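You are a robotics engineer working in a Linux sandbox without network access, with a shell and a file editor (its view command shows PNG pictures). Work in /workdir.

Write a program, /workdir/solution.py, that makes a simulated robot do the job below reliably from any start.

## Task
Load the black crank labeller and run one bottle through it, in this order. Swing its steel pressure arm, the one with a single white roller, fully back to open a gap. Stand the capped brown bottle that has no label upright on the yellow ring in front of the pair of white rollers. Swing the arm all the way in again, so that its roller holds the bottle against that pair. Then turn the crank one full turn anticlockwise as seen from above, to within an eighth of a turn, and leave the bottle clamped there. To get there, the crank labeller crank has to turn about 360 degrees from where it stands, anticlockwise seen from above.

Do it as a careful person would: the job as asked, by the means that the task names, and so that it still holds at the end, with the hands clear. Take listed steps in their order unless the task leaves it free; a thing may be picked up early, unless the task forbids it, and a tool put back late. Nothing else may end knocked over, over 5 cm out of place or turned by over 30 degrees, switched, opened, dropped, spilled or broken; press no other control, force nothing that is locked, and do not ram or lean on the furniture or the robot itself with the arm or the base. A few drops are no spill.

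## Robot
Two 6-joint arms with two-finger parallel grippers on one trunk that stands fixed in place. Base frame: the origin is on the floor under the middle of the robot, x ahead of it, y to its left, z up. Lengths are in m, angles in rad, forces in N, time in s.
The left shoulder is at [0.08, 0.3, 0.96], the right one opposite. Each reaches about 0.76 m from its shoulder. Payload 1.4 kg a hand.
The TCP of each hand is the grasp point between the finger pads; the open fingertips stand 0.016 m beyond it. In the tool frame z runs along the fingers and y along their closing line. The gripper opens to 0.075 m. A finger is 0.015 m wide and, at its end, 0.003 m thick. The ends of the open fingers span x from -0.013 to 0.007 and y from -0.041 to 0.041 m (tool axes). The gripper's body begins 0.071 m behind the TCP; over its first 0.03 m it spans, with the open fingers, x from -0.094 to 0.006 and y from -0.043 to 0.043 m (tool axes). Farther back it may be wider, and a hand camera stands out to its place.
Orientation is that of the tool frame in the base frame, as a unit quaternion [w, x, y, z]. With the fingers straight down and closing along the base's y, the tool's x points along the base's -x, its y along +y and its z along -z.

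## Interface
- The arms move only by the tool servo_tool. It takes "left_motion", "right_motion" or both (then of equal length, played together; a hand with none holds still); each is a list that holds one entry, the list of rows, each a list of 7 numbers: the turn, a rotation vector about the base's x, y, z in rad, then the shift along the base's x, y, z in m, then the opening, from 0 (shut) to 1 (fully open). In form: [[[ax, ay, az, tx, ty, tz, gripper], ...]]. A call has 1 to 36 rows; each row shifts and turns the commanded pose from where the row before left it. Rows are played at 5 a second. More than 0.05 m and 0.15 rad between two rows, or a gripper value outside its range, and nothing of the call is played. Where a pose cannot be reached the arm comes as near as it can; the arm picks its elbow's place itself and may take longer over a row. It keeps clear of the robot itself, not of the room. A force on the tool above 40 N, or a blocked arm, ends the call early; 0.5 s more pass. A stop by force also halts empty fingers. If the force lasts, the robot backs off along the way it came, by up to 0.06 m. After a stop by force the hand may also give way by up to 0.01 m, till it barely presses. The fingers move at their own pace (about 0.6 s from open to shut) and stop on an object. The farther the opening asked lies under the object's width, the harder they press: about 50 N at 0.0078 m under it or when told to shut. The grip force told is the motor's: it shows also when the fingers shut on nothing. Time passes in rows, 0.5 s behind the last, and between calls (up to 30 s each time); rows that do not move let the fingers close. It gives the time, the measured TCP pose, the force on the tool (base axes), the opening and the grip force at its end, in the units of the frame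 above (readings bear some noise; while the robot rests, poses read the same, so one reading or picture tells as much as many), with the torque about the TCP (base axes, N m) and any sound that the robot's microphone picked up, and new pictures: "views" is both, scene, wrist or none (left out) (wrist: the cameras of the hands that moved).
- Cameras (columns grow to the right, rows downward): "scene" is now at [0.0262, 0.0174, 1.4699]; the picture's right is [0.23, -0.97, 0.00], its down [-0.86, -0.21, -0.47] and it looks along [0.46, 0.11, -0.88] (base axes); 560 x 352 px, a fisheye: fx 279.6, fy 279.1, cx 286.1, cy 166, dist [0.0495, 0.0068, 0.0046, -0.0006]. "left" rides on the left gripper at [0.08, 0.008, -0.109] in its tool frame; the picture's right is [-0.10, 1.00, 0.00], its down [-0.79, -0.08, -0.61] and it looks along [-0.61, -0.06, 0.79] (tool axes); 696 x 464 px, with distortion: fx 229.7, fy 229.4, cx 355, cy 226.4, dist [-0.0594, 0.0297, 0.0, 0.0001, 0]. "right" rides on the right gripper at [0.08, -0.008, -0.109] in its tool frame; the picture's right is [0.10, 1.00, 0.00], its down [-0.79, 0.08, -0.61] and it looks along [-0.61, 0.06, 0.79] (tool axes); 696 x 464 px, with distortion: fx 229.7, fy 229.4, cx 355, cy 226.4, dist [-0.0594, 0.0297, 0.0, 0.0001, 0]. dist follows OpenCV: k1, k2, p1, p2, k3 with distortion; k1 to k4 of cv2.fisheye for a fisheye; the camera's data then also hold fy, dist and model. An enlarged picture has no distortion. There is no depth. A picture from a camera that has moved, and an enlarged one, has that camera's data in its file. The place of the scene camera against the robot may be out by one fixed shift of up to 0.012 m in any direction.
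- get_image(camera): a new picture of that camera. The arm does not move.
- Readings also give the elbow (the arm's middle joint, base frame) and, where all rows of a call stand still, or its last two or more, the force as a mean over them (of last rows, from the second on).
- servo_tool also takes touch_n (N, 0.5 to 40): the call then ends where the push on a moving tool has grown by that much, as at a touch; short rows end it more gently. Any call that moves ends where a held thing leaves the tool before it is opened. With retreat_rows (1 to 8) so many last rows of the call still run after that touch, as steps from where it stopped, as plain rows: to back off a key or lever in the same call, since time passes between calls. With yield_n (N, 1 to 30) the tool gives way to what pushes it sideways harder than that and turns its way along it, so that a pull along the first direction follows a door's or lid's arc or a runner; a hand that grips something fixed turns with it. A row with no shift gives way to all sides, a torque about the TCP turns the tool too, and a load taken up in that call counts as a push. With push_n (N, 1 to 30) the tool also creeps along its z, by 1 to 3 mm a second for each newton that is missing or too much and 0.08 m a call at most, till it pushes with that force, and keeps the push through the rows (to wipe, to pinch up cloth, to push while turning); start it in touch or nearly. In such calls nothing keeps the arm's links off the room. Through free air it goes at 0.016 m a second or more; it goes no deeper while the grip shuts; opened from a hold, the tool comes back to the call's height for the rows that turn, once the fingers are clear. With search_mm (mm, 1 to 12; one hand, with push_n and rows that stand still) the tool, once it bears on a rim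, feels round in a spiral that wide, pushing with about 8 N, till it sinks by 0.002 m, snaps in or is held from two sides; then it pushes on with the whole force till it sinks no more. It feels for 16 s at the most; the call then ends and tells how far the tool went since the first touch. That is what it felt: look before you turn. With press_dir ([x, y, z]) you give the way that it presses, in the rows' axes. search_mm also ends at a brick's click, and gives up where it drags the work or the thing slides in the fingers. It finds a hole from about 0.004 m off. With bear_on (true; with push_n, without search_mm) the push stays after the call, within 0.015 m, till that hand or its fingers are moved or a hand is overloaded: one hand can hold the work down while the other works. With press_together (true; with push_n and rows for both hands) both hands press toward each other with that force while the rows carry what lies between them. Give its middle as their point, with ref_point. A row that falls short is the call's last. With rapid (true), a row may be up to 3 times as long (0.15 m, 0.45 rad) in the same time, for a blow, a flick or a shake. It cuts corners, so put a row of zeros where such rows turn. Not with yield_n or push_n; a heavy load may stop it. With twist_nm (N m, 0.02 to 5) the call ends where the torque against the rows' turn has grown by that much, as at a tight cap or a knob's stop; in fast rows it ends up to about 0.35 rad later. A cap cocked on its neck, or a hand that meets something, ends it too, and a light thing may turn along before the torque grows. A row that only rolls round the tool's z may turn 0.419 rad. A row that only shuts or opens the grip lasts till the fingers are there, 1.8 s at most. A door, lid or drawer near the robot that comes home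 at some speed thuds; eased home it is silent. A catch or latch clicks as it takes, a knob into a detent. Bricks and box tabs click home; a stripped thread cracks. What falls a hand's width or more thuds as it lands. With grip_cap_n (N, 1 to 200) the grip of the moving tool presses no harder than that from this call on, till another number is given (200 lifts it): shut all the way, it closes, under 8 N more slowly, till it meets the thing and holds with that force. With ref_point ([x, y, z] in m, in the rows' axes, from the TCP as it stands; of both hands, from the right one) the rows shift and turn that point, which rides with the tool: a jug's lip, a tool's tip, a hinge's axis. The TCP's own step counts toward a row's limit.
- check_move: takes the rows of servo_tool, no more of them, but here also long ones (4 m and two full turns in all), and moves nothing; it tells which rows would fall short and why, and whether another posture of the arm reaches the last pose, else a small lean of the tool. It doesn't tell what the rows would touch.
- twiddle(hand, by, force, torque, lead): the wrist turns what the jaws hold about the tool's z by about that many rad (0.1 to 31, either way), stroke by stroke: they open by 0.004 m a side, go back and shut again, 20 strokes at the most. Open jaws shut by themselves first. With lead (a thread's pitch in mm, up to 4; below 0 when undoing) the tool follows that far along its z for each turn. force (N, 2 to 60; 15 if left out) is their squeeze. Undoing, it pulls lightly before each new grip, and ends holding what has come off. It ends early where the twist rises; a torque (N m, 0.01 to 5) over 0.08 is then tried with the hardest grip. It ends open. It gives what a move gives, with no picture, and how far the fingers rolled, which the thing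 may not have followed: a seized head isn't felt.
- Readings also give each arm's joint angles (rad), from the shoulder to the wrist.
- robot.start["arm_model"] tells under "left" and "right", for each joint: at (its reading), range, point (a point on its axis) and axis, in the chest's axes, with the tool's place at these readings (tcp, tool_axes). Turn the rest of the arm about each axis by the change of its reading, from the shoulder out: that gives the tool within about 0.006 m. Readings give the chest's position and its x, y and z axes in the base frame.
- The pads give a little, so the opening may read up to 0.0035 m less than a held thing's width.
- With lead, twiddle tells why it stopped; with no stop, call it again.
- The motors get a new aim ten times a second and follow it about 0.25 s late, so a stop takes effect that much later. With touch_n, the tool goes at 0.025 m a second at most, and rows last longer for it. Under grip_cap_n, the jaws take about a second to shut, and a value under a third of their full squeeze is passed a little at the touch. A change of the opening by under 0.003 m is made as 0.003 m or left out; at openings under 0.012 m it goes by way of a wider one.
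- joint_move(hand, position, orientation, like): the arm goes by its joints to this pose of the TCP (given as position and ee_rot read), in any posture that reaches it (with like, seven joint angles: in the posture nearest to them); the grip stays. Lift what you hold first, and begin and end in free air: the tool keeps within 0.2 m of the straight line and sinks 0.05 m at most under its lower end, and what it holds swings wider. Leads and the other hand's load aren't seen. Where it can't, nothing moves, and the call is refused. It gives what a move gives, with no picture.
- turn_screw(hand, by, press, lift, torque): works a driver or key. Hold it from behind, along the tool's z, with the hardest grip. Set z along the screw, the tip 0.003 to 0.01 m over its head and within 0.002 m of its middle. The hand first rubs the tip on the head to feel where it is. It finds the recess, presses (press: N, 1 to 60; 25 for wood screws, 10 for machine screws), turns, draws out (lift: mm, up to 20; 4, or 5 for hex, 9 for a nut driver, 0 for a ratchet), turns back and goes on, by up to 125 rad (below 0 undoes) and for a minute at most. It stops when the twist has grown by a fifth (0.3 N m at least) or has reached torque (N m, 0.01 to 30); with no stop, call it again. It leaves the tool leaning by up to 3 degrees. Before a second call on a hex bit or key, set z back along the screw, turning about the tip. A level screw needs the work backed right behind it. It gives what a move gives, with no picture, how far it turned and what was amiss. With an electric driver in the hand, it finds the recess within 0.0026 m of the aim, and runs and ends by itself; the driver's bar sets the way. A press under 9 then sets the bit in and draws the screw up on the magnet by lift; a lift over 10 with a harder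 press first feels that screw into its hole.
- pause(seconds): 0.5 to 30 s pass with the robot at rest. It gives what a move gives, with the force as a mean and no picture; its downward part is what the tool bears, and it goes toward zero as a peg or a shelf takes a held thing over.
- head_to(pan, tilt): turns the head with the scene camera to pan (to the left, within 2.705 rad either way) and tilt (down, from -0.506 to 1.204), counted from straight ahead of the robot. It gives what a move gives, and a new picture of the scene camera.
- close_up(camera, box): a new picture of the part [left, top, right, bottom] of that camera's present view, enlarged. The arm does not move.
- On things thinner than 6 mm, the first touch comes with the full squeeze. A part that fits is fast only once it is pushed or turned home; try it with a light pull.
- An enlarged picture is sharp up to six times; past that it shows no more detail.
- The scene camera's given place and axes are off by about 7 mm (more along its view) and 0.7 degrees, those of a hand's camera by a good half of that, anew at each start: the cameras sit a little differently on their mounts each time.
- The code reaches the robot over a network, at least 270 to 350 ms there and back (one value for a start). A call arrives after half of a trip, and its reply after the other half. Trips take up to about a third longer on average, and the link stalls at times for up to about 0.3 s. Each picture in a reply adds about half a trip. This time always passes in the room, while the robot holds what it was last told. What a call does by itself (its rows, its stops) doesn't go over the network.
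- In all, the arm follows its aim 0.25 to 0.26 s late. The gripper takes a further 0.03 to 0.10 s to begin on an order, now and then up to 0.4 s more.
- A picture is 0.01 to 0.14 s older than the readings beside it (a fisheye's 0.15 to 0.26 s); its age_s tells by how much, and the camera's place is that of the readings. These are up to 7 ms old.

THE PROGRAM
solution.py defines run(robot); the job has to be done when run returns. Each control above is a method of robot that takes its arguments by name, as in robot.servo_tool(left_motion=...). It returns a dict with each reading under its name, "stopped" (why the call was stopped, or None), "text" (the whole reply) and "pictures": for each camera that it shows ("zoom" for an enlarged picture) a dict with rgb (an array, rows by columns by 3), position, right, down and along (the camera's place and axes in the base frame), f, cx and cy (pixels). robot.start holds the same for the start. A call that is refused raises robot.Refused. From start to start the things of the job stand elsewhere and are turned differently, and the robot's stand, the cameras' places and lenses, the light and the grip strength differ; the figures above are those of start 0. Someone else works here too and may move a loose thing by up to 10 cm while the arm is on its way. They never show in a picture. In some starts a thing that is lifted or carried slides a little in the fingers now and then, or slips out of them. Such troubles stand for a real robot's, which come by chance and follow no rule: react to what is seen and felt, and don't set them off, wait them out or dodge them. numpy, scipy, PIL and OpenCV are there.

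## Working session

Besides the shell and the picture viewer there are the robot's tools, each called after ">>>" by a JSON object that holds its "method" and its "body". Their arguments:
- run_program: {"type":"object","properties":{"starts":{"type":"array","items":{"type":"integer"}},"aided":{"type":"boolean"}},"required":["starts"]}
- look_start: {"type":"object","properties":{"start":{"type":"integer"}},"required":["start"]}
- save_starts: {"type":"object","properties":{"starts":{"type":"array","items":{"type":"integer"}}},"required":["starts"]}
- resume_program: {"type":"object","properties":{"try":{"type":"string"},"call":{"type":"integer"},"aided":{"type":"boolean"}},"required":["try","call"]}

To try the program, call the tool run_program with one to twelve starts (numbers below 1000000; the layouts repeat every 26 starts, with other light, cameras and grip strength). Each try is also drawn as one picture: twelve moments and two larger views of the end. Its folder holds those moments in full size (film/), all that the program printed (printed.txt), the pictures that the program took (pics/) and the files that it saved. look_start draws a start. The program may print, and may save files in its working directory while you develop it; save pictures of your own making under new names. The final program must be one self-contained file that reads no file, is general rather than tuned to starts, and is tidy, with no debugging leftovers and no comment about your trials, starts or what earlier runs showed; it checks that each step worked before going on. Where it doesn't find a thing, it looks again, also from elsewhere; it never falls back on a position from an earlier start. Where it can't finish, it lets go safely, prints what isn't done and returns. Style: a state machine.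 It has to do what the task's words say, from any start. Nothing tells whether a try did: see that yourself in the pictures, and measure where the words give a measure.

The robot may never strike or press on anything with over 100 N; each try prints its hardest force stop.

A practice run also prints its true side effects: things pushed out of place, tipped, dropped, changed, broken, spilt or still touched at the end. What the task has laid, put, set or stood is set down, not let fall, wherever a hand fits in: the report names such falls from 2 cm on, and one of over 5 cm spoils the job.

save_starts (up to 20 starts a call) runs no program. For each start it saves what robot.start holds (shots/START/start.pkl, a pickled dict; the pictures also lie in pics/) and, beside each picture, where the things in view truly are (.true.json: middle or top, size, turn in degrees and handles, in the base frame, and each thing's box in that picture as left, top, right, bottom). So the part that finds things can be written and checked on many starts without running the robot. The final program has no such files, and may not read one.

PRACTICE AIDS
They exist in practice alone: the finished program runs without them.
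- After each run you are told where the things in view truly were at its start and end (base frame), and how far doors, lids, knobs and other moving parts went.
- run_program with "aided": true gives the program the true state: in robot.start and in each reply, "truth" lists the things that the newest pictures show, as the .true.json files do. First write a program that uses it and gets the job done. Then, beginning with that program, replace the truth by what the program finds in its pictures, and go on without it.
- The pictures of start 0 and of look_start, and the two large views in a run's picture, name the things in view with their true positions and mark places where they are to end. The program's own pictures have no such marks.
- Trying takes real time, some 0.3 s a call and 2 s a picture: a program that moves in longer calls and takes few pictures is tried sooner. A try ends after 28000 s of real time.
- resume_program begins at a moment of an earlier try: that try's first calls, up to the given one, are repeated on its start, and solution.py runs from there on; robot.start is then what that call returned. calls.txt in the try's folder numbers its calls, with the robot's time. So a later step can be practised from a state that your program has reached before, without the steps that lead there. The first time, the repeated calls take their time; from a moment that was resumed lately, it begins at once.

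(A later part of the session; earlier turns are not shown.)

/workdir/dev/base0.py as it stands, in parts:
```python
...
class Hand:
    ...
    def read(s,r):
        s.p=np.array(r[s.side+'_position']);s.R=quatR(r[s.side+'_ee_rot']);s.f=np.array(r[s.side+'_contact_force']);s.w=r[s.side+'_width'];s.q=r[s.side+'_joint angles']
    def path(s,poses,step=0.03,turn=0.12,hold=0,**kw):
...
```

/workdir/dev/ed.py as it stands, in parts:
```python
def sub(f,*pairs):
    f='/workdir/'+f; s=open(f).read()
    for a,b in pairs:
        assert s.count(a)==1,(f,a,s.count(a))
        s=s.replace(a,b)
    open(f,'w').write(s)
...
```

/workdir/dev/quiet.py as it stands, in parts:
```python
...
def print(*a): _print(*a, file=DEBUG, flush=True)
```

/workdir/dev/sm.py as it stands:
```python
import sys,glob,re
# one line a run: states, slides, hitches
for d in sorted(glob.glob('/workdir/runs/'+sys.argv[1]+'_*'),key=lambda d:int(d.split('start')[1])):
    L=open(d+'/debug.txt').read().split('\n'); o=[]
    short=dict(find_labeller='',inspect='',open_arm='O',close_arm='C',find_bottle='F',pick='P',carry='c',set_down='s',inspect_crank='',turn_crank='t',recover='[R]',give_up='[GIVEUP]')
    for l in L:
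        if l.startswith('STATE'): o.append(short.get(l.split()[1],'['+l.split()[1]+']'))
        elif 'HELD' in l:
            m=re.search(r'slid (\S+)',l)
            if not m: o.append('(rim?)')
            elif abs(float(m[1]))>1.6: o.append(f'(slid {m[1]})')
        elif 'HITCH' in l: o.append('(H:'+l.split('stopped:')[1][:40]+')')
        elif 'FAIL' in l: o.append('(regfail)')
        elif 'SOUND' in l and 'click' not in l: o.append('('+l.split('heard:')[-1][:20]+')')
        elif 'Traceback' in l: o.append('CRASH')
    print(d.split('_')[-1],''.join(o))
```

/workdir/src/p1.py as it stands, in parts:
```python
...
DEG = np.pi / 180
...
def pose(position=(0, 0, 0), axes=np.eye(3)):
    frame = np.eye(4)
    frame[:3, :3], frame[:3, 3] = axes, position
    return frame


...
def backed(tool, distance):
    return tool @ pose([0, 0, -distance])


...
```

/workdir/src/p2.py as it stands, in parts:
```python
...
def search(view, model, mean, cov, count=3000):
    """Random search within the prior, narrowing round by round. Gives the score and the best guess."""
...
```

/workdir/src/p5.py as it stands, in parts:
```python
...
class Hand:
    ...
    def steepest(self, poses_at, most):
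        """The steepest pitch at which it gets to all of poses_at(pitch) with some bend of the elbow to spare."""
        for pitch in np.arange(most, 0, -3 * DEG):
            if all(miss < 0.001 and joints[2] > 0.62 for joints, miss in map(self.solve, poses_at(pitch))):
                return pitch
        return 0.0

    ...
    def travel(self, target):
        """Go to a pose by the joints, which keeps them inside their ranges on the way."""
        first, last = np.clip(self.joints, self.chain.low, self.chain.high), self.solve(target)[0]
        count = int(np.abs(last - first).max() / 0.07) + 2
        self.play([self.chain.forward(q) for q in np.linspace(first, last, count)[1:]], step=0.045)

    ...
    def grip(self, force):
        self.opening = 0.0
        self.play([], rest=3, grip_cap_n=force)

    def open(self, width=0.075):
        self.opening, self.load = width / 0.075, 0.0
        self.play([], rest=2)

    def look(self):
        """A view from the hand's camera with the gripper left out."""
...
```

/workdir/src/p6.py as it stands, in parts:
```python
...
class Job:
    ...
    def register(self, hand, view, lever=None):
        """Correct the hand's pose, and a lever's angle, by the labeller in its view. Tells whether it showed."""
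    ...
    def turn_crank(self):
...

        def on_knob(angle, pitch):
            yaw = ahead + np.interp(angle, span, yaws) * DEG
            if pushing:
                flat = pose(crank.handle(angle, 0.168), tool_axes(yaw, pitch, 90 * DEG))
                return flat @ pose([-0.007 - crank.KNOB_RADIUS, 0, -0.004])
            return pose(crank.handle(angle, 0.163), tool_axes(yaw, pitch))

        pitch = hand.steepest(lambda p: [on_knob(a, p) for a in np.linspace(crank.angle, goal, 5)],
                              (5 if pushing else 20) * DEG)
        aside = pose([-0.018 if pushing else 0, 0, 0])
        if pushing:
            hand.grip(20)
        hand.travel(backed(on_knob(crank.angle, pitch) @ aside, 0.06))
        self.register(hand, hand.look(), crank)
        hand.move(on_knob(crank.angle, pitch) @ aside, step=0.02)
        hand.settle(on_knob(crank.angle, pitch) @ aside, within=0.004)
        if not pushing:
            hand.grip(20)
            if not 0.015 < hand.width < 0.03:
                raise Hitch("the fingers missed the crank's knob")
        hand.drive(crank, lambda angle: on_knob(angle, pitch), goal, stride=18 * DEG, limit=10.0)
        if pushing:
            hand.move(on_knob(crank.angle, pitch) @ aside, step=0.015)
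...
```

```bash
cd /workdir; python dev/sm.py 017; grep -B6 -A8 HITCH runs/017_start21/debug.txt | cut -c1-420; grep -B6 -A8 HITCH runs/017_start333333/debug.txt | cut -c1-420
```

```text
start14 OFPcsCtttttt
start15 OFPcsCtttttt
start16 OFPcsCttttt
start17 OFPcsCtttttt
start19 OFPcsCtttttt
start21 OFPcsCtttt(H: out of reach at [   0.1 -126.9  148.7] )[R](H: out of reach at [ -55.4 -128.9  230.1] )[R]ttt
start22 OFPcsCtttttt
start23 OFPcsCtttttt
start24 OFPcsCtttttt
start1003 OFPcsCtttttt
start20457 OFPcsCtttttt
start333333 OFPcsCtttt(H: out of reach at [   4.2 -121.6  156.2] )[R]ttt
  pitch 20
    r t 235 at [ -61.3 -137.6  184. ] lag [-1.8 -4.3  0.5] 0.3deg F [-3.7 -3.8 -2.2] w 75.1 elb 0.99
  f35 REG r OK q 0.50 n 148 step [ 0.7 -1.6  0.8] [ 0.   0.  -0.  -6.9] angle 134.8 TRUE arm 2.4 crank 131.4 bottle [4. 0. 1.] tilt 0
    r t 238 at [  -0.9 -125.2  170.9] lag [-1.1  1.8  9.2] 1.4deg F [-5.6 -3.5 -2.4] w 75.1 elb 0.35
    r t 240 at [   0.8 -124.6  144.3] lag [ -0.4   3.1 -13.1] 1.7deg F [6.3 6.3 1.3] w 75.1 elb 0.41
    r t 241 at [  -0.8 -127.6  148.9] lag [ -2.2   1.  -19.8] 2.4deg F [ 1.2  2.1 -1.8] w 75.1 elb 0.25
   HITCH the right hand stopped: out of reach at [   0.1 -126.9  148.7] w 0.0751 time_s: 241.6|left_width: 0.0751|left_finger_force: 0.1|right_width: 0.0751|right_finger_force: 0.0|right hand out of reach, approached as far as the arm can: row 1 (row 1: the arm is stretched; short by 0.01 m and 0.0 rad)
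STATE recover t 242
    r t 243 at [   0.2 -127.   148.8] lag [ 0.1 -0.1  0.1] 0.0deg F [ 1.   2.  -1.2] w 75.1 elb 0.25
   HITCH the right hand stopped: out of reach at [ -55.4 -128.9  230.1] w 0.0751 time_s: 244.8|left_width: 0.0751|left_finger_force: 0.0|right_width: 0.0751|right_finger_force: 0.2|right hand out of reach, approached as far as the arm can: row 6 (row 6: the arm is stretched; short by 0.003 m and 0.0 rad)
STATE recover t 245
    r t 246 at [ -55.8 -129.4  226.9] lag [-0.3 -0.4 -3.3] 0.6deg F [-1.1 -3.  -2.1] w 75.1 elb 0.31
    r t 248 at [-115.5 -131.4  280.7] lag [-0.8 -0.9 -1.5] 0.3deg F [-2.4 -2.5 -2.8] w 75.1 elb 0.36
STATE inspect_crank t 248
    r t 252 at [-120.6 -287.   201.4] lag [-0.4  3.2 -8.9] 1.4deg F [2.7 2.4 3.3] w 75.1 elb 1.43
  f36 REG r OK q 0.46 n 190 step [-0.6  2.4 -0.3] [0.  0.  0.2 0. ]  TRUE arm 2.4 crank 131.4 bottle [4. 0. 1.] tilt 0
  f37 REG r OK q 0.50 n 229 step [0.  0.2 0.1] [-0.   0.  -0.  -0.3] angle 140.5 TRUE arm 2.4 crank 131.4 bottle [4. 0. 1.] tilt 0
STATE turn_crank t 253
  f34 REG r OK q 0.55 n 233 step [-0.  -0.   0.1] [ 0.   0.  -0.   0.3] angle 139.0 TRUE arm 2.7 crank 127.3 bottle [4. 0. 1.] tilt 0
STATE turn_crank t 255
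  pitch 14
    r t 258 at [ -60.7 -133.5  178. ] lag [-1.1 -4.2  0.4] 0.7deg F [-8.8 -9.3 -4.7] w 75.0 elb 1.06
  f35 REG r OK q 0.49 n 131 step [-1.  -1.5 -0.6] [-0.2  0.3  0.1 -8.9] angle 130.1 TRUE arm 2.7 crank 127.3 bottle [4. 0. 1.] tilt 0
    r t 262 at [   3.7 -121.4  148.9] lag [ -0.6   1.7 -13.4] 1.7deg F [4.9 4.  1.7] w 75.0 elb 0.34
   HITCH the right hand stopped: out of reach at [   4.2 -121.6  156.2] w 0.075 time_s: 262.7|left_width: 0.0747|left_finger_force: 0.0|right_width: 0.075|right_finger_force: 0.1|right hand out of reach, approached as far as the arm can: row 1 (row 1: the arm is stretched; short by 0.006 m and 0.0 rad)
STATE recover t 263
    r t 264 at [   4.  -121.9  153.5] lag [-0.3 -0.3 -2.7] 0.4deg F [ 2.8  2.4 -0.2] w 75.0 elb 0.30
    r t 266 at [ -52.4 -124.5  211. ] lag [ 1.6 -4.2  2.5] 0.1deg F [-6.4 -7.1 -6.9] w 75.0 elb 0.62
STATE inspect_crank t 266
    r t 270 at [-116.4 -290.4  217.4] lag [ 3.9 -0.2  7.1] 1.2deg F [4.1 2.4 2.4] w 75.0 elb 1.30
  f36 REG r OK q 0.45 n 207 step [0.7 2.4 1.5] [ 0.2 -0.3  0.1  0. ]  TRUE arm 2.6 crank 127.3 bottle [4. 0. 1.] tilt 0
  f37 REG r OK q 0.52 n 250 step [ 0.3  0.4 -0.1] [-0.   0.  -0.   0.2] angle 138.3 TRUE arm 2.6 crank 127.3 bottle [4. 0. 1.] tilt 0
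STATE turn_crank t 271
```

```bash
cd /workdir && cat > dev/mv.py <<'E'
import sys,glob,re,numpy as np
for pat in sys.argv[1:]:
  for d in sorted(glob.glob('/workdir/runs/'+pat+'_*'),key=lambda d:int(d.split('start')[1])):
    L=open(d+'/debug.txt').read().split('\n'); P=[]; held=[]
    for l in L:
        m=re.search(r'bottle \[(.*?)\] tilt (\S+)',l)
        if not m: continue
        p=np.array(m[1].split(),float)
        if 'HELD' in l:
            f=re.search(r'foot \[(.*?)\]',l); held.append(np.round(np.array(f[1].split(),float)-p).astype(int).tolist()+[m[2]])
        elif not held and (not P or np.abs(P[-1]-p).max()>1.5): P.append(p)
    print(d.split('/')[-1],[p.tolist() for p in P],held)
E
python dev/mv.py 015 016 017 | cut -c1-260
```

```text
015_start2 [[-220.0, -284.0, -30.0]] [[1, -3, 6, '0'], [1, -2, 7, '1'], [3, 1, 4, '1'], [1, 1, 4, '1'], [1, 1, 1, '0']]
015_start3 [[-239.0, -280.0, -30.0]] [[0, -2, 4, '0'], [-2, -1, 5, '1'], [2, -1, 3, '1'], [1, -3, 3, '0'], [0, -1, -1, '0']]
015_start4 [[-235.0, -297.0, -30.0]] [[9, 568, -13, '0'], [11, 569, 26, '0'], [120, 190, 14, '0'], [229, 296, 94, '0'], [231, 296, 50, '0'], [0, -1, 6, '0'], [-1, -1, 7, '1'], [1, 1, 4, '1'], [1, 1, 2, '1'], [2, 0, 1, '2'], [0, -2, 1, '0'], [1, -2, 1, '1'], [1
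015_start5 [[-220.0, -278.0, -30.0]] [[-4, -2, 4, '0'], [-4, -2, 5, '0'], [-2, 0, 2, '1'], [1, -1, 2, '1'], [0, 0, 0, '1']]
015_start7 [[-206.0, -293.0, -30.0]] [[6, 0, 8, '1'], [5, 0, 8, '1'], [4, 1, 4, '1'], [0, 1, -1, '1'], [0, 1, 0, '1']]
015_start20 [[-229.0, -267.0, -30.0]] [[-6, -2, 5, '0'], [-6, -2, 6, '0'], [-2, -1, 3, '1'], [0, -3, 2, '1'], [0, -2, 0, '0']]
016_start4 [[-235.0, -297.0, -30.0]] [[-3, -3, 6, '0'], [-3, -2, 8, '0'], [0, -2, 5, '1'], [0, -3, 3, '1'], [0, -2, 0, '1']]
016_start6 [[-218.0, -268.0, -30.0]] [[-2, -2, 5, '0'], [-3, -2, 6, '1'], [0, -3, 5, '0'], [0, -4, 3, '1'], [-1, -3, 1, '1']]
016_start8 [[-212.0, -299.0, -30.0]] [[-1, -2, 3, '0'], [0, -1, 5, '0'], [1, 1, 4, '1'], [0, 0, 4, '1'], [0, 1, 1, '1']]
016_start9 [[-225.0, -297.0, -30.0]] [[0, -2, 5, '1'], [0, -1, 7, '1'], [1, 0, 3, '1'], [1, 1, 3, '1'], [1, 1, 1, '1']]
016_start10 [[-206.0, -269.0, -30.0]] [[-4, -2, 0, '1'], [-2, -1, 1, '1'], [-1, 1, 1, '1'], [2, -1, 2, '1'], [-1, 0, 0, '1']]
016_start11 [[-229.0, -286.0, -30.0]] [[-5, -3, 5, '0'], [-6, -2, 6, '1'], [-1, 0, 3, '1'], [0, -3, 3, '1'], [0, -1, 0, '1']]
016_start12 [[-211.0, -287.0, -30.0]] [[-5, -6, 4, '0'], [-4, -5, 7, '1'], [-1, -3, 4, '1'], [1, -5, 2, '1'], [0, -2, -1, '0']]
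016_start13 [[-206.0, -293.0, -30.0]] [[-2, -3, 3, '1'], [-2, -2, 3, '1'], [1, 0, 2, '1'], [2, -2, 3, '0'], [1, -2, 0, '1']]
016_start18 [[-204.0, -296.0, -30.0]] [[-4, -5, 8, '1'], [-3, -4, 9, '1'], [1, -2, 5, '1'], [1, -3, 3, '1'], [0, -2, 0, '0']]
016_start25 [[-224.0, -293.0, -30.0]] [[0, -2, 5, '1'], [2, 0, 6, '1'], [1, 1, 3, '1'], [2, 0, 3, '1'], [-1, 0, 0, '0']]
017_start14 [[-205.0, -264.0, -30.0]] [[-3, -3, 3, '0'], [-3, -2, 5, '1'], [0, -1, 4, '1'], [1, -2, 4, '0'], [0, -2, 0, '1']]
017_start15 [[-225.0, -274.0, -30.0]] [[1, -1, 5, '1'], [2, 0, 6, '1'], [1, 1, 3, '1'], [1, 0, 2, '1'], [0, 0, 0, '0']]
017_start16 [[-228.0, -296.0, -30.0]] [[-4, -2, 4, '0'], [-4, -1, 6, '1'], [-1, 0, 3, '1'], [2, -2, 2, '1'], [0, -1, -1, '1']]
017_start17 [[-232.0, -264.0, -30.0]] [[-5, -3, 6, '0'], [-5, -2, 8, '0'], [-1, -1, 4, '1'], [0, -2, 4, '1'], [-1, 0, 1, '1']]
017_start19 [[-207.0, -299.0, -30.0]] [[-4, -2, 5, '0'], [-3, -1, 6, '0'], [0, 0, 3, '1'], [1, -2, 3, '1'], [-1, -1, 0, '0']]
017_start21 [[-219.0, -284.0, -30.0]] [[0, -1, 5, '0'], [0, 0, 7, '1'], [1, 0, 4, '1'], [1, 0, 2, '1'], [0, 0, 0, '0']]
017_start22 [[-232.0, -280.0, -30.0]] [[1, -3, 6, '0'], [2, -2, 7, '1'], [2, 0, 4, '1'], [3, 0, 4, '1'], [0, 0, 1, '1']]
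017_start23 [[-221.0, -270.0, -30.0]] [[0, -3, 5, '1'], [-1, -1, 6, '1'], [1, -1, 4, '1'], [1, -3, 3, '0'], [0, -1, 0, '0']]
017_start24 [[-231.0, -289.0, -30.0]] [[-1, -2, 5, '0'], [-1, -1, 5, '1'], [2, 0, 4, '1'], [2, -2, 3, '1'], [0, -2, 0, '1']]
017_start1003 [[-225.0, -274.0, -30.0]] [[-2, -2, 5, '0'], [-1, -2, 7, '1'], [1, 0, 3, '0'], [1, -2, 2, '1'], [0, 0, -1, '1']]
017_start20457 [[-219.0, -284.0, -30.0]] [[-3, -3, 6, '0'], [-4, -2, 7, '1'], [0, 0, 3, '0'], [0, 0, 3, '1'], [0, 1, 0, '1']]
017_start333333 [[-206.0, -293.0, -30.0]] [[3, -2, 4, '0'], [3, -2, 5, '1'], [3, 0, 3, '1'], [3, 1, 5, '0'], [1, 1, 0, '0']]
```

```bash
cd /workdir && cat dev/ed.py dev/build.sh && python - <<'E'
import sys; sys.path.insert(0,'dev')
from ed import *
sub('src/p6.py','''        pitch = hand.steepest(lambda p: [on_knob(a, p) for a in np.linspace(crank.angle, goal, 5)],
                              (5 if pushing else 20) * DEG)
        aside = pose([-0.018 if pushing else 0, 0, 0])
        if pushing:
            hand.grip(20)
        hand.travel(backed(on_knob(crank.angle, pitch) @ aside, 0.06))
        self.register(hand, hand.look(), crank)
''','''        def best_pitch():
            return hand.steepest(lambda pitch: [on_knob(angle, pitch) for angle in np.linspace(crank.angle, goal, 5)],
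                                 (5 if pushing else 20) * DEG)

        aside = pose([-0.018 if pushing else 0, 0, 0])
        if pushing:
            hand.grip(20)
        hand.travel(backed(on_knob(crank.angle, best_pitch()) @ aside, 0.06))
        self.register(hand, hand.look(), crank)
        pitch = best_pitch()
''')
E
dev/build.sh dev
```

```text
def sub(f,*pairs):
    f='/workdir/'+f; s=open(f).read()
    for a,b in pairs:
        assert s.count(a)==1,(f,a,s.count(a))
        s=s.replace(a,b)
    open(f,'w').write(s)
def between(f,a,b,new):
    f='/workdir/'+f; s=open(f).read(); i=s.index(a); j=s.index(b,i) if b else len(s)
    open(f,'w').write(s[:i]+new+s[j:])
#!/bin/bash
# build.sh [dev]
cd /workdir; cat src/p[1-6].py > solution.py
[ "$1" = dev ] && cat dev/wrap.py >> solution.py
python -c "import ast;ast.parse(open('solution.py').read())" && wc -l solution.py
1117 solution.pyTraceback (most recent call last):
  File "<stdin>", line 3, in <module>
  File "/workdir/dev/ed.py", line 3, in sub
    for a,b in pairs:
        ^^^
ValueError: too many values to unpack (expected 2)
```

>>> {"method": "run_program", "body": {"starts": [100,101,102,103,104,105,106,107]}}

```text
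start 100: the program ran to its end; ended at 358 s after 167 calls; force stops 0; side effects: none; picture: runs/018_start100/film.png
truly, at the start (base frame, m): crank labeller pressure arm middle [0.571, 0.183, 0.965], turned to 50.0 degrees (shut 0.0, open 50.0); unlabelled full bottle middle [0.388, -0.12, 0.945], turned 0.0 degrees; labeller cradle top [0.62, 0.16, 0.93], turned -90.0 degrees; crank labeller crank middle [0.66, -0.043, 1.067], turned to 0.0 degrees (shut 0.0, open 360.0); open amber bottle middle [0.388, 0.43, 0.945], turned 0.0 degrees; bottle cap middle [0.4, -0.7, 0.986], turned 0.0 degrees; ginger syrup bottle middle [0.4, -0.7, 0.945], turned 0.0 degrees; crank labeller pressure roller middle [0.598, 0.16, 0.97], turned to -0.0 degrees (shut 0.0, open 360.0); unshrunk neck band middle [0.49, -0.64, 0.912], turned 0.0 degrees; bottle cap middle [0.4, -0.78, 0.986], turned 0.0 degrees; mint syrup bottle middle [0.4, -0.78, 0.945], turned 0.0 degrees; crank labeller left drive roller middle [0.648, 0.18, 0.958], turned to 0.0 degrees (shut 0.0, open 360.0); unshrunk neck band middle [0.539, -0.647, 0.912], turned 0.0 degrees; unshrunk neck band middle [0.498, -0.704, 0.912], turned 0.0 degrees; bottle cap middle [0.388, -0.12, 0.986], turned 0.0 degrees; crank labeller right drive roller middle [0.648, 0.14, 0.958], turned to 0.0 degrees (shut 0.0, open 360.0)
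truly, at the end (base frame, m): crank labeller pressure arm middle [0.566, 0.183, 0.965], turned to 47.6 degrees (shut 0.0, open 50.0); unlabelled full bottle middle [0.624, 0.16, 0.976], turned 79.0 degrees; labeller cradle top [0.62, 0.16, 0.93], turned -90.0 degrees; crank labeller crank middle [0.659, -0.043, 1.067], turned to 358.6 degrees (shut 0.0, open 360.0); open amber bottle middle [0.388, 0.43, 0.945], turned 0.0 degrees; shrink oven door middle [0.658, -0.355, 1.039], turned to 0.0 degrees (shut 0.0, open 120.0); crank labeller pressure roller middle [0.594, 0.161, 0.97], turned to 549.5 degrees (shut 0.0, open 360.0); bottle cap middle [0.624, 0.16, 1.016], turned 79.0 degrees; crank labeller left drive roller middle [0.648, 0.18, 0.958], turned to 489.3 degrees (shut 0.0, open 360.0); shrink oven heat dial middle [0.658, -0.525, 1.078], turned to -0.0 degrees (shut 0.0, open 120.0); open amber bottle middle [0.388, 0.7, 0.945], turned 0.0 degrees; shrink oven run button middle [0.667, -0.505, 1.0], slid to -0.0 (shut 0.0, open 0.004); crank labeller right drive roller middle [0.648, 0.14, 0.958], turned to 488.6 degrees (shut 0.0, open 360.0); air rinser power switch middle [0.717, 0.515, 1.03], turned to 0.0 degrees (shut 0.0, open 90.0); bottle cap middle [0.4, -0.7, 0.986], turned 0.0 degrees; unshrunk neck band middle [0.49, -0.64, 0.912], turned 0.0 degrees
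truly, parts that move: crank labeller pressure arm turns from 0 (shut) to 50 (open) degrees: 50 at the start, -0 to 50 on the way, 47.6 at the end; crank labeller crank turns from 0 (shut) to 360 (open) degrees: 0 at the start, 0 to 358.6 on the way, 358.6 at the end; crank labeller pressure roller turns from 0 (shut) to 360 (open) degrees: -0 at the start, -0 to 549.5 on the way, 549.5 at the end; crank labeller left drive roller turns from 0 (shut) to 360 (open) degrees: 0 at the start, -1.6 to 490.4 on the way, 489.3 at the end; crank labeller right drive roller turns from 0 (shut) to 360 (open) degrees: 0 at the start, -5.6 to 489.8 on the way, 488.6 at the end; crank labeller label reel turns from 0 (shut) to 360 (open) degrees: 0 at the start, 0 to 105.1 on the way, 105.1 at the end; air rinser power switch turns from 0 (shut) to 90 (open) degrees: 0 at the start, 0 to 0 on the way, 0 at the end; air rinser rinse button slides from 0 (shut) to 4 (open) mm: -0 at the start, -0 to -0 on the way, -0 at the end
Done: the bottle is clamped and the crank turned.

start 101: the program ran to its end; ended at 329 s after 159 calls; force stops 0; side effects: none; picture: runs/018_start101/film.png
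truly, at the start (base frame, m): crank labeller pressure arm middle [0.571, 0.183, 0.965], turned to 50.0 degrees (shut 0.0, open 50.0); unlabelled full bottle middle [0.399, -0.11, 0.945], turned -168.0 degrees; labeller cradle top [0.62, 0.16, 0.93], turned -90.0 degrees; crank labeller crank middle [0.66, -0.043, 1.067], turned to 0.0 degrees (shut 0.0, open 360.0); open amber bottle middle [0.4, 0.449, 0.945], turned 0.0 degrees; bottle cap middle [0.4, -0.7, 0.986], turned 0.0 degrees; ginger syrup bottle middle [0.4, -0.7, 0.945], turned 0.0 degrees; unshrunk neck band middle [0.49, -0.64, 0.912], turned 0.0 degrees; crank labeller pressure roller middle [0.598, 0.16, 0.97], turned to -0.0 degrees (shut 0.0, open 360.0); bottle cap middle [0.4, -0.78, 0.986], turned 0.0 degrees; mint syrup bottle middle [0.4, -0.78, 0.945], turned 0.0 degrees; crank labeller left drive roller middle [0.648, 0.18, 0.958], turned to 0.0 degrees (shut 0.0, open 360.0); unshrunk neck band middle [0.539, -0.647, 0.912], turned 0.0 degrees; unshrunk neck band middle [0.498, -0.704, 0.912], turned 0.0 degrees; crank labeller right drive roller middle [0.648, 0.14, 0.958], turned to 0.0 degrees (shut 0.0, open 360.0); bottle cap middle [0.399, -0.11, 0.986], turned -168.0 degrees
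truly, at the end (base frame, m): crank labeller pressure arm middle [0.566, 0.183, 0.965], turned to 47.4 degrees (shut 0.0, open 50.0); unlabelled full bottle middle [0.624, 0.16, 0.976], turned -85.0 degrees; labeller cradle top [0.62, 0.16, 0.93], turned -90.0 degrees; crank labeller crank middle [0.658, -0.043, 1.067], turned to 357.0 degrees (shut 0.0, open 360.0); open amber bottle middle [0.4, 0.449, 0.945], turned 0.0 degrees; shrink oven door middle [0.658, -0.355, 1.039], turned to 0.0 degrees (shut 0.0, open 120.0); crank labeller pressure roller middle [0.594, 0.161, 0.97], turned to 542.1 degrees (shut 0.0, open 360.0); bottle cap middle [0.624, 0.16, 1.016], turned -85.0 degrees; crank labeller left drive roller middle [0.648, 0.18, 0.958], turned to 479.3 degrees (shut 0.0, open 360.0); shrink oven heat dial middle [0.658, -0.525, 1.078], turned to -0.0 degrees (shut 0.0, open 120.0); crank labeller right drive roller middle [0.648, 0.14, 0.958], turned to 476.5 degrees (shut 0.0, open 360.0); shrink oven run button middle [0.667, -0.505, 1.0], slid to -0.0 (shut 0.0, open 0.004); air rinser power switch middle [0.717, 0.515, 1.03], turned to 0.0 degrees (shut 0.0, open 90.0); open amber bottle middle [0.4, 0.719, 0.945], turned 0.0 degrees; bottle cap middle [0.4, -0.7, 0.986], turned 0.0 degrees; unshrunk neck band middle [0.49, -0.64, 0.912], turned 0.0 degrees
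truly, parts that move: crank labeller pressure arm turns from 0 (shut) to 50 (open) degrees: 50 at the start, -0 to 50 on the way, 47.4 at the end; crank labeller crank turns from 0 (shut) to 360 (open) degrees: 0 at the start, 0 to 357 on the way, 357 at the end; crank labeller pressure roller turns from 0 (shut) to 360 (open) degrees: -0 at the start, -0 to 543.5 on the way, 542.1 at the end; crank labeller left drive roller turns from 0 (shut) to 360 (open) degrees: 0 at the start, -3 to 479.3 on the way, 479.3 at the end; crank labeller right drive roller turns from 0 (shut) to 360 (open) degrees: 0 at the start, -6 to 476.5 on the way, 476.5 at the end; crank labeller label reel turns from 0 (shut) to 360 (open) degrees: 0 at the start, 0 to 105.2 on the way, 105.2 at the end; air rinser power switch turns from 0 (shut) to 90 (open) degrees: 0 at the start, 0 to 0 on the way, 0 at the end; air rinser rinse button slides from 0 (shut) to 4 (open) mm: -0 at the start, -0 to -0 on the way, -0 at the end
Done: the bottle is clamped and the crank turned.

start 102: the program ran to its end; ended at 342 s after 163 calls; force stops 0; side effects: none; picture: runs/018_start102/film.png
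truly, at the start (base frame, m): crank labeller pressure arm middle [0.571, 0.183, 0.965], turned to 50.0 degrees (shut 0.0, open 50.0); unlabelled full bottle middle [0.389, -0.129, 0.945], turned -108.0 degrees; labeller cradle top [0.62, 0.16, 0.93], turned -90.0 degrees; crank labeller crank middle [0.66, -0.043, 1.067], turned to 0.0 degrees (shut 0.0, open 360.0); open amber bottle middle [0.4, 0.446, 0.945], turned 0.0 degrees; bottle cap middle [0.4, -0.7, 0.986], turned 0.0 degrees; ginger syrup bottle middle [0.4, -0.7, 0.945], turned 0.0 degrees; crank labeller pressure roller middle [0.598, 0.16, 0.97], turned to -0.0 degrees (shut 0.0, open 360.0); unshrunk neck band middle [0.49, -0.64, 0.912], turned 0.0 degrees; bottle cap middle [0.4, -0.78, 0.986], turned 0.0 degrees; bottle cap middle [0.389, -0.129, 0.986], turned -108.0 degrees; mint syrup bottle middle [0.4, -0.78, 0.945], turned 0.0 degrees; crank labeller left drive roller middle [0.648, 0.18, 0.958], turned to 0.0 degrees (shut 0.0, open 360.0); unshrunk neck band middle [0.539, -0.647, 0.912], turned 0.0 degrees; unshrunk neck band middle [0.498, -0.704, 0.912], turned 0.0 degrees; crank labeller right drive roller middle [0.648, 0.14, 0.958], turned to 0.0 degrees (shut 0.0, open 360.0)
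truly, at the end (base frame, m): crank labeller pressure arm middle [0.566, 0.183, 0.965], turned to 47.6 degrees (shut 0.0, open 50.0); unlabelled full bottle middle [0.624, 0.16, 0.976], turned -11.0 degrees; labeller cradle top [0.62, 0.16, 0.93], turned -90.0 degrees; crank labeller crank middle [0.657, -0.042, 1.067], turned to 355.5 degrees (shut 0.0, open 360.0); open amber bottle middle [0.4, 0.446, 0.945], turned 0.0 degrees; shrink oven door middle [0.658, -0.355, 1.039], turned to 0.0 degrees (shut 0.0, open 120.0); crank labeller pressure roller middle [0.594, 0.161, 0.97], turned to 514.4 degrees (shut 0.0, open 360.0); bottle cap middle [0.624, 0.16, 1.016], turned -11.0 degrees; crank labeller left drive roller middle [0.648, 0.18, 0.958], turned to 481.5 degrees (shut 0.0, open 360.0); shrink oven heat dial middle [0.658, -0.525, 1.078], turned to -0.0 degrees (shut 0.0, open 120.0); crank labeller right drive roller middle [0.648, 0.14, 0.958], turned to 480.6 degrees (shut 0.0, open 360.0); shrink oven run button middle [0.667, -0.505, 1.0], slid to -0.0 (shut 0.0, open 0.004); air rinser power switch middle [0.717, 0.515, 1.03], turned to 0.0 degrees (shut 0.0, open 90.0); open amber bottle middle [0.4, 0.716, 0.945], turned 0.0 degrees; bottle cap middle [0.4, -0.7, 0.986], turned 0.0 degrees; unshrunk neck band middle [0.49, -0.64, 0.912], turned 0.0 degrees
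truly, parts that move: crank labeller pressure arm turns from 0 (shut) to 50 (open) degrees: 50 at the start, -0 to 50 on the way, 47.6 at the end; crank labeller crank turns from 0 (shut) to 360 (open) degrees: 0 at the start, 0 to 355.5 on the way, 355.5 at the end; crank labeller pressure roller turns from 0 (shut) to 360 (open) degrees: -0 at the start, -0 to 514.4 on the way, 514.4 at the end; crank labeller left drive roller turns from 0 (shut) to 360 (open) degrees: 0 at the start, -1.1 to 482.5 on the way, 481.5 at the end; crank labeller right drive roller turns from 0 (shut) to 360 (open) degrees: 0 at the start, -1.5 to 481.2 on the way, 480.6 at the end; crank labeller label reel turns from 0 (shut) to 360 (open) degrees: 0 at the start, 0 to 103.9 on the way, 103.9 at the end; air rinser power switch turns from 0 (shut) to 90 (open) degrees: 0 at the start, 0 to 0 on the way, 0 at the end; air rinser rinse button slides from 0 (shut) to 4 (open) mm: -0 at the start, -0 to -0 on the way, -0 at the end
Done: the bottle is clamped and the crank turned.

start 103: the program ran to its end; ended at 358 s after 169 calls; force stops 0; side effects: none; picture: runs/018_start103/film.png
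truly, at the start (base frame, m): crank labeller pressure arm middle [0.571, 0.133, 0.965], turned to 50.0 degrees (shut 0.0, open 50.0); unlabelled full bottle middle [0.396, -0.183, 0.945], turned 158.0 degrees; labeller cradle top [0.62, 0.11, 0.93], turned -90.0 degrees; crank labeller crank middle [0.66, -0.093, 1.067], turned to 0.0 degrees (shut 0.0, open 360.0); open amber bottle middle [0.4, 0.38, 0.945], turned 0.0 degrees; bottle cap middle [0.396, -0.183, 0.986], turned 158.0 degrees; bottle cap middle [0.4, -0.75, 0.986], turned 0.0 degrees; ginger syrup bottle middle [0.4, -0.75, 0.945], turned 0.0 degrees; crank labeller pressure roller middle [0.598, 0.11, 0.97], turned to -0.0 degrees (shut 0.0, open 360.0); open amber bottle middle [0.4, 0.65, 0.945], turned 0.0 degrees; crank labeller left drive roller middle [0.648, 0.13, 0.958], turned to 0.0 degrees (shut 0.0, open 360.0); unshrunk neck band middle [0.539, -0.697, 0.912], turned 0.0 degrees; bottle cap middle [0.4, -0.83, 0.986], turned 0.0 degrees; crank labeller right drive roller middle [0.648, 0.09, 0.958], turned to 0.0 degrees (shut 0.0, open 360.0); unshrunk neck band middle [0.498, -0.754, 0.912], turned 0.0 degrees; mint syrup bottle middle [0.4, -0.83, 0.945], turned 0.0 degrees
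truly, at the end (base frame, m): crank labeller pressure arm middle [0.566, 0.133, 0.965], turned to 47.6 degrees (shut 0.0, open 50.0); unlabelled full bottle middle [0.624, 0.11, 0.976], turned -100.0 degrees; labeller cradle top [0.62, 0.11, 0.93], turned -90.0 degrees; crank labeller crank middle [0.658, -0.092, 1.067], turned to 356.4 degrees (shut 0.0, open 360.0); open amber bottle middle [0.4, 0.38, 0.945], turned 0.0 degrees; shrink oven door middle [0.658, -0.405, 1.039], turned to 0.0 degrees (shut 0.0, open 120.0); crank labeller pressure roller middle [0.594, 0.111, 0.97], turned to 505.7 degrees (shut 0.0, open 360.0); bottle cap middle [0.624, 0.11, 1.016], turned -100.0 degrees; shrink oven heat dial middle [0.658, -0.575, 1.078], turned to 0.0 degrees (shut 0.0, open 120.0); crank labeller left drive roller middle [0.648, 0.13, 0.958], turned to 480.5 degrees (shut 0.0, open 360.0); open amber bottle middle [0.4, 0.65, 0.945], turned 0.0 degrees; shrink oven run button middle [0.667, -0.555, 1.0], slid to -0.0 (shut 0.0, open 0.004); crank labeller right drive roller middle [0.648, 0.09, 0.958], turned to 480.4 degrees (shut 0.0, open 360.0); air rinser power switch middle [0.717, 0.465, 1.03], turned to 0.0 degrees (shut 0.0, open 90.0); bottle cap middle [0.4, -0.75, 0.986], turned 0.0 degrees; unshrunk neck band middle [0.49, -0.69, 0.912], turned 0.0 degrees
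truly, parts that move: crank labeller pressure arm turns from 0 (shut) to 50 (open) degrees: 50 at the start, -0 to 50 on the way, 47.6 at the end; crank labeller crank turns from 0 (shut) to 360 (open) degrees: 0 at the start, 0 to 356.4 on the way, 356.4 at the end; crank labeller pressure roller turns from 0 (shut) to 360 (open) degrees: -0 at the start, -1.2 to 505.7 on the way, 505.7 at the end; crank labeller left drive roller turns from 0 (shut) to 360 (open) degrees: 0 at the start, -2.7 to 480.5 on the way, 480.5 at the end; crank labeller right drive roller turns from 0 (shut) to 360 (open) degrees: 0 at the start, -3.8 to 480.4 on the way, 480.4 at the end; crank labeller label reel turns from 0 (shut) to 360 (open) degrees: 0 at the start, 0 to 105.7 on the way, 105.7 at the end; air rinser power switch turns from 0 (shut) to 90 (open) degrees: 0 at the start, 0 to 0 on the way, 0 at the end; air rinser rinse button slides from 0 (shut) to 4 (open) mm: -0 at the start, -0 to -0 on the way, -0 at the end
Done: the bottle is clamped and the crank turned.

start 104: the program ran to its end; ended at 344 s after 166 calls; force stops 0; side effects: none; picture: runs/018_start104/film.png
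truly, at the start (base frame, m): crank labeller pressure arm middle [0.571, 0.183, 0.965], turned to 50.0 degrees (shut 0.0, open 50.0); unlabelled full bottle middle [0.414, -0.119, 0.945], turned 46.0 degrees; labeller cradle top [0.62, 0.16, 0.93], turned -90.0 degrees; crank labeller crank middle [0.66, -0.043, 1.067], turned to 0.0 degrees (shut 0.0, open 360.0); open amber bottle middle [0.4, 0.43, 0.945], turned 0.0 degrees; bottle cap middle [0.4, -0.7, 0.986], turned 0.0 degrees; ginger syrup bottle middle [0.4, -0.7, 0.945], turned 0.0 degrees; unshrunk neck band middle [0.49, -0.64, 0.912], turned 0.0 degrees; crank labeller pressure roller middle [0.598, 0.16, 0.97], turned to -0.0 degrees (shut 0.0, open 360.0); bottle cap middle [0.4, -0.78, 0.986], turned 0.0 degrees; mint syrup bottle middle [0.4, -0.78, 0.945], turned 0.0 degrees; crank labeller left drive roller middle [0.648, 0.18, 0.958], turned to 0.0 degrees (shut 0.0, open 360.0); unshrunk neck band middle [0.539, -0.647, 0.912], turned 0.0 degrees; unshrunk neck band middle [0.498, -0.704, 0.912], turned 0.0 degrees; crank labeller right drive roller middle [0.648, 0.14, 0.958], turned to 0.0 degrees (shut 0.0, open 360.0); bottle cap middle [0.414, -0.119, 0.986], turned 46.0 degrees
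truly, at the end (base frame, m): crank labeller pressure arm middle [0.566, 0.183, 0.965], turned to 47.6 degrees (shut 0.0, open 50.0); unlabelled full bottle middle [0.624, 0.16, 0.976], turned 124.0 degrees; labeller cradle top [0.62, 0.16, 0.93], turned -90.0 degrees; crank labeller crank middle [0.659, -0.043, 1.067], turned to 357.8 degrees (shut 0.0, open 360.0); open amber bottle middle [0.4, 0.43, 0.945], turned 0.0 degrees; shrink oven door middle [0.658, -0.355, 1.039], turned to 0.0 degrees (shut 0.0, open 120.0); crank labeller pressure roller middle [0.594, 0.161, 0.97], turned to 551.0 degrees (shut 0.0, open 360.0); bottle cap middle [0.624, 0.16, 1.016], turned 124.0 degrees; crank labeller left drive roller middle [0.648, 0.18, 0.958], turned to 487.0 degrees (shut 0.0, open 360.0); shrink oven heat dial middle [0.658, -0.525, 1.078], turned to -0.0 degrees (shut 0.0, open 120.0); open amber bottle middle [0.4, 0.7, 0.945], turned 0.0 degrees; crank labeller right drive roller middle [0.648, 0.14, 0.958], turned to 485.9 degrees (shut 0.0, open 360.0); shrink oven run button middle [0.667, -0.505, 1.0], slid to -0.0 (shut 0.0, open 0.004); air rinser power switch middle [0.717, 0.515, 1.03], turned to 0.0 degrees (shut 0.0, open 90.0); bottle cap middle [0.4, -0.7, 0.986], turned 0.0 degrees; air rinser rinse button middle [0.727, 0.515, 0.96], slid to -0.0 (shut 0.0, open 0.004)
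truly, parts that move: crank labeller pressure arm turns from 0 (shut) to 50 (open) degrees: 50 at the start, -0 to 50 on the way, 47.6 at the end; crank labeller crank turns from 0 (shut) to 360 (open) degrees: 0 at the start, 0 to 357.8 on the way, 357.8 at the end; crank labeller pressure roller turns from 0 (shut) to 360 (open) degrees: -0 at the start, -0 to 551.8 on the way, 551 at the end; crank labeller left drive roller turns from 0 (shut) to 360 (open) degrees: 0 at the start, -1.1 to 487.7 on the way, 487 at the end; crank labeller right drive roller turns from 0 (shut) to 360 (open) degrees: 0 at the start, -6.2 to 486.2 on the way, 485.9 at the end; crank labeller label reel turns from 0 (shut) to 360 (open) degrees: 0 at the start, 0 to 105.8 on the way, 105.8 at the end; air rinser power switch turns from 0 (shut) to 90 (open) degrees: 0 at the start, 0 to 0 on the way, 0 at the end; air rinser rinse button slides from 0 (shut) to 4 (open) mm: -0 at the start, -0 to -0 on the way, -0 at the end
Done: the bottle is clamped and the crank turned.

start 105: the program ran to its end; ended at 341 s after 160 calls; force stops 0; side effects: none; picture: runs/018_start105/film.png
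truly, at the start (base frame, m): crank labeller pressure arm middle [0.571, 0.183, 0.965], turned to 50.0 degrees (shut 0.0, open 50.0); unlabelled full bottle middle [0.42, -0.121, 0.945], turned -107.0 degrees; labeller cradle top [0.62, 0.16, 0.93], turned -90.0 degrees; crank labeller crank middle [0.66, -0.043, 1.067], turned to 0.0 degrees (shut 0.0, open 360.0); open amber bottle middle [0.4, 0.418, 0.945], turned 0.0 degrees; bottle cap middle [0.4, -0.7, 0.986], turned 0.0 degrees; ginger syrup bottle middle [0.4, -0.7, 0.945], turned 0.0 degrees; crank labeller pressure roller middle [0.598, 0.16, 0.97], turned to -0.0 degrees (shut 0.0, open 360.0); unshrunk neck band middle [0.49, -0.64, 0.912], turned 0.0 degrees; bottle cap middle [0.4, -0.78, 0.986], turned 0.0 degrees; mint syrup bottle middle [0.4, -0.78, 0.945], turned 0.0 degrees; crank labeller left drive roller middle [0.648, 0.18, 0.958], turned to 0.0 degrees (shut 0.0, open 360.0); unshrunk neck band middle [0.539, -0.647, 0.912], turned 0.0 degrees; unshrunk neck band middle [0.498, -0.704, 0.912], turned 0.0 degrees; crank labeller right drive roller middle [0.648, 0.14, 0.958], turned to 0.0 degrees (shut 0.0, open 360.0); bottle cap middle [0.42, -0.121, 0.986], turned -107.0 degrees
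truly, at the end (base frame, m): crank labeller pressure arm middle [0.566, 0.183, 0.965], turned to 47.4 degrees (shut 0.0, open 50.0); unlabelled full bottle middle [0.624, 0.16, 0.976], turned -17.0 degrees; labeller cradle top [0.62, 0.16, 0.93], turned -90.0 degrees; crank labeller crank middle [0.656, -0.042, 1.067], turned to 354.5 degrees (shut 0.0, open 360.0); open amber bottle middle [0.4, 0.418, 0.945], turned 0.0 degrees; shrink oven door middle [0.658, -0.355, 1.039], turned to 0.0 degrees (shut 0.0, open 120.0); crank labeller pressure roller middle [0.594, 0.161, 0.97], turned to 519.1 degrees (shut 0.0, open 360.0); bottle cap middle [0.624, 0.16, 1.016], turned -17.0 degrees; shrink oven heat dial middle [0.658, -0.525, 1.078], turned to -0.0 degrees (shut 0.0, open 120.0); open amber bottle middle [0.4, 0.688, 0.945], turned 0.0 degrees; crank labeller left drive roller middle [0.648, 0.18, 0.958], turned to 475.8 degrees (shut 0.0, open 360.0); shrink oven run button middle [0.667, -0.505, 1.0], slid to -0.0 (shut 0.0, open 0.004); crank labeller right drive roller middle [0.648, 0.14, 0.958], turned to 475.0 degrees (shut 0.0, open 360.0); air rinser power switch middle [0.717, 0.515, 1.03], turned to 0.0 degrees (shut 0.0, open 90.0); bottle cap middle [0.4, -0.7, 0.986], turned 0.0 degrees; unshrunk neck band middle [0.49, -0.64, 0.912], turned 0.0 degrees
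truly, parts that move: crank labeller pressure arm turns from 0 (shut) to 50 (open) degrees: 50 at the start, -0 to 50 on the way, 47.4 at the end; crank labeller crank turns from 0 (shut) to 360 (open) degrees: 0 at the start, 0 to 354.5 on the way, 354.5 at the end; crank labeller pressure roller turns from 0 (shut) to 360 (open) degrees: -0 at the start, -0 to 521 on the way, 519.1 at the end; crank labeller left drive roller turns from 0 (shut) to 360 (open) degrees: 0 at the start, -1.5 to 475.8 on the way, 475.8 at the end; crank labeller right drive roller turns from 0 (shut) to 360 (open) degrees: 0 at the start, -3 to 475 on the way, 475 at the end; crank labeller label reel turns from 0 (shut) to 360 (open) degrees: 0 at the start, 0 to 103.6 on the way, 103.6 at the end; air rinser power switch turns from 0 (shut) to 90 (open) degrees: 0 at the start, 0 to 0 on the way, 0 at the end; air rinser rinse button slides from 0 (shut) to 4 (open) mm: -0 at the start, -0 to -0 on the way, -0 at the end
Done: the bottle is clamped and the crank turned.

start 106: the program ran to its end; ended at 339 s after 165 calls; force stops 0; side effects: none; picture: runs/018_start106/film.png
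truly, at the start (base frame, m): crank labeller pressure arm middle [0.571, 0.183, 0.965], turned to 50.0 degrees (shut 0.0, open 50.0); unlabelled full bottle middle [0.4, -0.124, 0.945], turned -114.0 degrees; labeller cradle top [0.62, 0.16, 0.93], turned -90.0 degrees; crank labeller crank middle [0.66, -0.043, 1.067], turned to 0.0 degrees (shut 0.0, open 360.0); open amber bottle middle [0.384, 0.43, 0.945], turned 0.0 degrees; bottle cap middle [0.4, -0.7, 0.986], turned 0.0 degrees; ginger syrup bottle middle [0.4, -0.7, 0.945], turned 0.0 degrees; crank labeller pressure roller middle [0.598, 0.16, 0.97], turned to -0.0 degrees (shut 0.0, open 360.0); unshrunk neck band middle [0.49, -0.64, 0.912], turned 0.0 degrees; bottle cap middle [0.4, -0.78, 0.986], turned 0.0 degrees; crank labeller left drive roller middle [0.648, 0.18, 0.958], turned to 0.0 degrees (shut 0.0, open 360.0); bottle cap middle [0.4, -0.124, 0.986], turned -114.0 degrees; mint syrup bottle middle [0.4, -0.78, 0.945], turned 0.0 degrees; unshrunk neck band middle [0.539, -0.647, 0.912], turned 0.0 degrees; unshrunk neck band middle [0.498, -0.704, 0.912], turned 0.0 degrees; crank labeller right drive roller middle [0.648, 0.14, 0.958], turned to 0.0 degrees (shut 0.0, open 360.0)
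truly, at the end (base frame, m): crank labeller pressure arm middle [0.566, 0.183, 0.965], turned to 47.5 degrees (shut 0.0, open 50.0); unlabelled full bottle middle [0.624, 0.16, 0.976], turned -33.0 degrees; labeller cradle top [0.62, 0.16, 0.93], turned -90.0 degrees; crank labeller crank middle [0.657, -0.042, 1.067], turned to 355.9 degrees (shut 0.0, open 360.0); open amber bottle middle [0.384, 0.43, 0.945], turned 0.0 degrees; shrink oven door middle [0.658, -0.355, 1.039], turned to 0.0 degrees (shut 0.0, open 120.0); crank labeller pressure roller middle [0.594, 0.161, 0.97], turned to 549.6 degrees (shut 0.0, open 360.0); bottle cap middle [0.624, 0.16, 1.016], turned -33.0 degrees; crank labeller left drive roller middle [0.648, 0.18, 0.958], turned to 483.0 degrees (shut 0.0, open 360.0); shrink oven heat dial middle [0.658, -0.525, 1.078], turned to -0.0 degrees (shut 0.0, open 120.0); open amber bottle middle [0.384, 0.7, 0.945], turned 0.0 degrees; crank labeller right drive roller middle [0.648, 0.14, 0.958], turned to 481.9 degrees (shut 0.0, open 360.0); shrink oven run button middle [0.667, -0.505, 1.0], slid to -0.0 (shut 0.0, open 0.004); air rinser power switch middle [0.717, 0.515, 1.03], turned to 0.0 degrees (shut 0.0, open 90.0); bottle cap middle [0.4, -0.7, 0.986], turned 0.0 degrees; unshrunk neck band middle [0.49, -0.64, 0.912], turned 0.0 degrees
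truly, parts that move: crank labeller pressure arm turns from 0 (shut) to 50 (open) degrees: 50 at the start, -0 to 50 on the way, 47.5 at the end; crank labeller crank turns from 0 (shut) to 360 (open) degrees: 0 at the start, 0 to 355.9 on the way, 355.9 at the end; crank labeller pressure roller turns from 0 (shut) to 360 (open) degrees: -0 at the start, -0 to 549.6 on the way, 549.6 at the end; crank labeller left drive roller turns from 0 (shut) to 360 (open) degrees: 0 at the start, 0 to 485.5 on the way, 483 at the end; crank labeller right drive roller turns from 0 (shut) to 360 (open) degrees: 0 at the start, -6.2 to 484.8 on the way, 481.9 at the end; crank labeller label reel turns from 0 (shut) to 360 (open) degrees: 0 at the start, 0 to 105.5 on the way, 105.5 at the end; air rinser power switch turns from 0 (shut) to 90 (open) degrees: 0 at the start, 0 to 0 on the way, 0 at the end; air rinser rinse button slides from 0 (shut) to 4 (open) mm: -0 at the start, -0 to -0 on the way, -0 at the end
Done: the bottle is clamped and the crank turned.

start 107: the program ran to its end; ended at 360 s after 169 calls; force stops 0; side effects: none; picture: runs/018_start107/film.png
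truly, at the start (base frame, m): crank labeller pressure arm middle [0.571, 0.183, 0.965], turned to 50.0 degrees (shut 0.0, open 50.0); unlabelled full bottle middle [0.381, -0.12, 0.945], turned 0.0 degrees; labeller cradle top [0.62, 0.16, 0.93], turned -90.0 degrees; crank labeller crank middle [0.66, -0.043, 1.067], turned to 0.0 degrees (shut 0.0, open 360.0); open amber bottle middle [0.381, 0.43, 0.945], turned 0.0 degrees; bottle cap middle [0.4, -0.7, 0.986], turned 0.0 degrees; ginger syrup bottle middle [0.4, -0.7, 0.945], turned 0.0 degrees; crank labeller pressure roller middle [0.598, 0.16, 0.97], turned to -0.0 degrees (shut 0.0, open 360.0); unshrunk neck band middle [0.49, -0.64, 0.912], turned 0.0 degrees; bottle cap middle [0.381, -0.12, 0.986], turned 0.0 degrees; bottle cap middle [0.4, -0.78, 0.986], turned 0.0 degrees; crank labeller left drive roller middle [0.648, 0.18, 0.958], turned to 0.0 degrees (shut 0.0, open 360.0); unshrunk neck band middle [0.539, -0.647, 0.912], turned 0.0 degrees; mint syrup bottle middle [0.4, -0.78, 0.945], turned 0.0 degrees; unshrunk neck band middle [0.498, -0.704, 0.912], turned 0.0 degrees; crank labeller right drive roller middle [0.648, 0.14, 0.958], turned to 0.0 degrees (shut 0.0, open 360.0)
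truly, at the end (base frame, m): crank labeller pressure arm middle [0.566, 0.183, 0.965], turned to 47.5 degrees (shut 0.0, open 50.0); unlabelled full bottle middle [0.624, 0.16, 0.975], turned 98.0 degrees; labeller cradle top [0.62, 0.16, 0.93], turned -90.0 degrees; crank labeller crank middle [0.655, -0.042, 1.067], turned to 352.4 degrees (shut 0.0, open 360.0); open amber bottle middle [0.381, 0.43, 0.945], turned 0.0 degrees; shrink oven door middle [0.658, -0.355, 1.039], turned to 0.0 degrees (shut 0.0, open 120.0); crank labeller pressure roller middle [0.594, 0.161, 0.97], turned to 511.8 degrees (shut 0.0, open 360.0); bottle cap middle [0.624, 0.16, 1.016], turned 98.0 degrees; crank labeller left drive roller middle [0.648, 0.18, 0.958], turned to 474.3 degrees (shut 0.0, open 360.0); shrink oven heat dial middle [0.658, -0.525, 1.078], turned to -0.0 degrees (shut 0.0, open 120.0); open amber bottle middle [0.381, 0.7, 0.945], turned 0.0 degrees; crank labeller right drive roller middle [0.648, 0.14, 0.958], turned to 473.5 degrees (shut 0.0, open 360.0); shrink oven run button middle [0.667, -0.505, 1.0], slid to -0.0 (shut 0.0, open 0.004); air rinser power switch middle [0.717, 0.515, 1.03], turned to 0.0 degrees (shut 0.0, open 90.0); bottle cap middle [0.4, -0.7, 0.986], turned 0.0 degrees; air rinser rinse button middle [0.727, 0.515, 0.96], slid to -0.0 (shut 0.0, open 0.004)
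truly, parts that move: crank labeller pressure arm turns from 0 (shut) to 50 (open) degrees: 50 at the start, -0 to 50 on the way, 47.5 at the end; crank labeller crank turns from 0 (shut) to 360 (open) degrees: 0 at the start, 0 to 352.6 on the way, 352.4 at the end; crank labeller pressure roller turns from 0 (shut) to 360 (open) degrees: -0 at the start, -0 to 515.2 on the way, 511.8 at the end; crank labeller left drive roller turns from 0 (shut) to 360 (open) degrees: 0 at the start, -1.5 to 474.3 on the way, 474.3 at the end; crank labeller right drive roller turns from 0 (shut) to 360 (open) degrees: 0 at the start, -3 to 473.5 on the way, 473.5 at the end; crank labeller label reel turns from 0 (shut) to 360 (open) degrees: 0 at the start, 0 to 103.2 on the way, 103.2 at the end; air rinser power switch turns from 0 (shut) to 90 (open) degrees: 0 at the start, 0 to 0 on the way, 0 at the end; air rinser rinse button slides from 0 (shut) to 4 (open) mm: -0 at the start, -0 to -0 on the way, -0 at the end
Done: the bottle is clamped and the crank turned.
```

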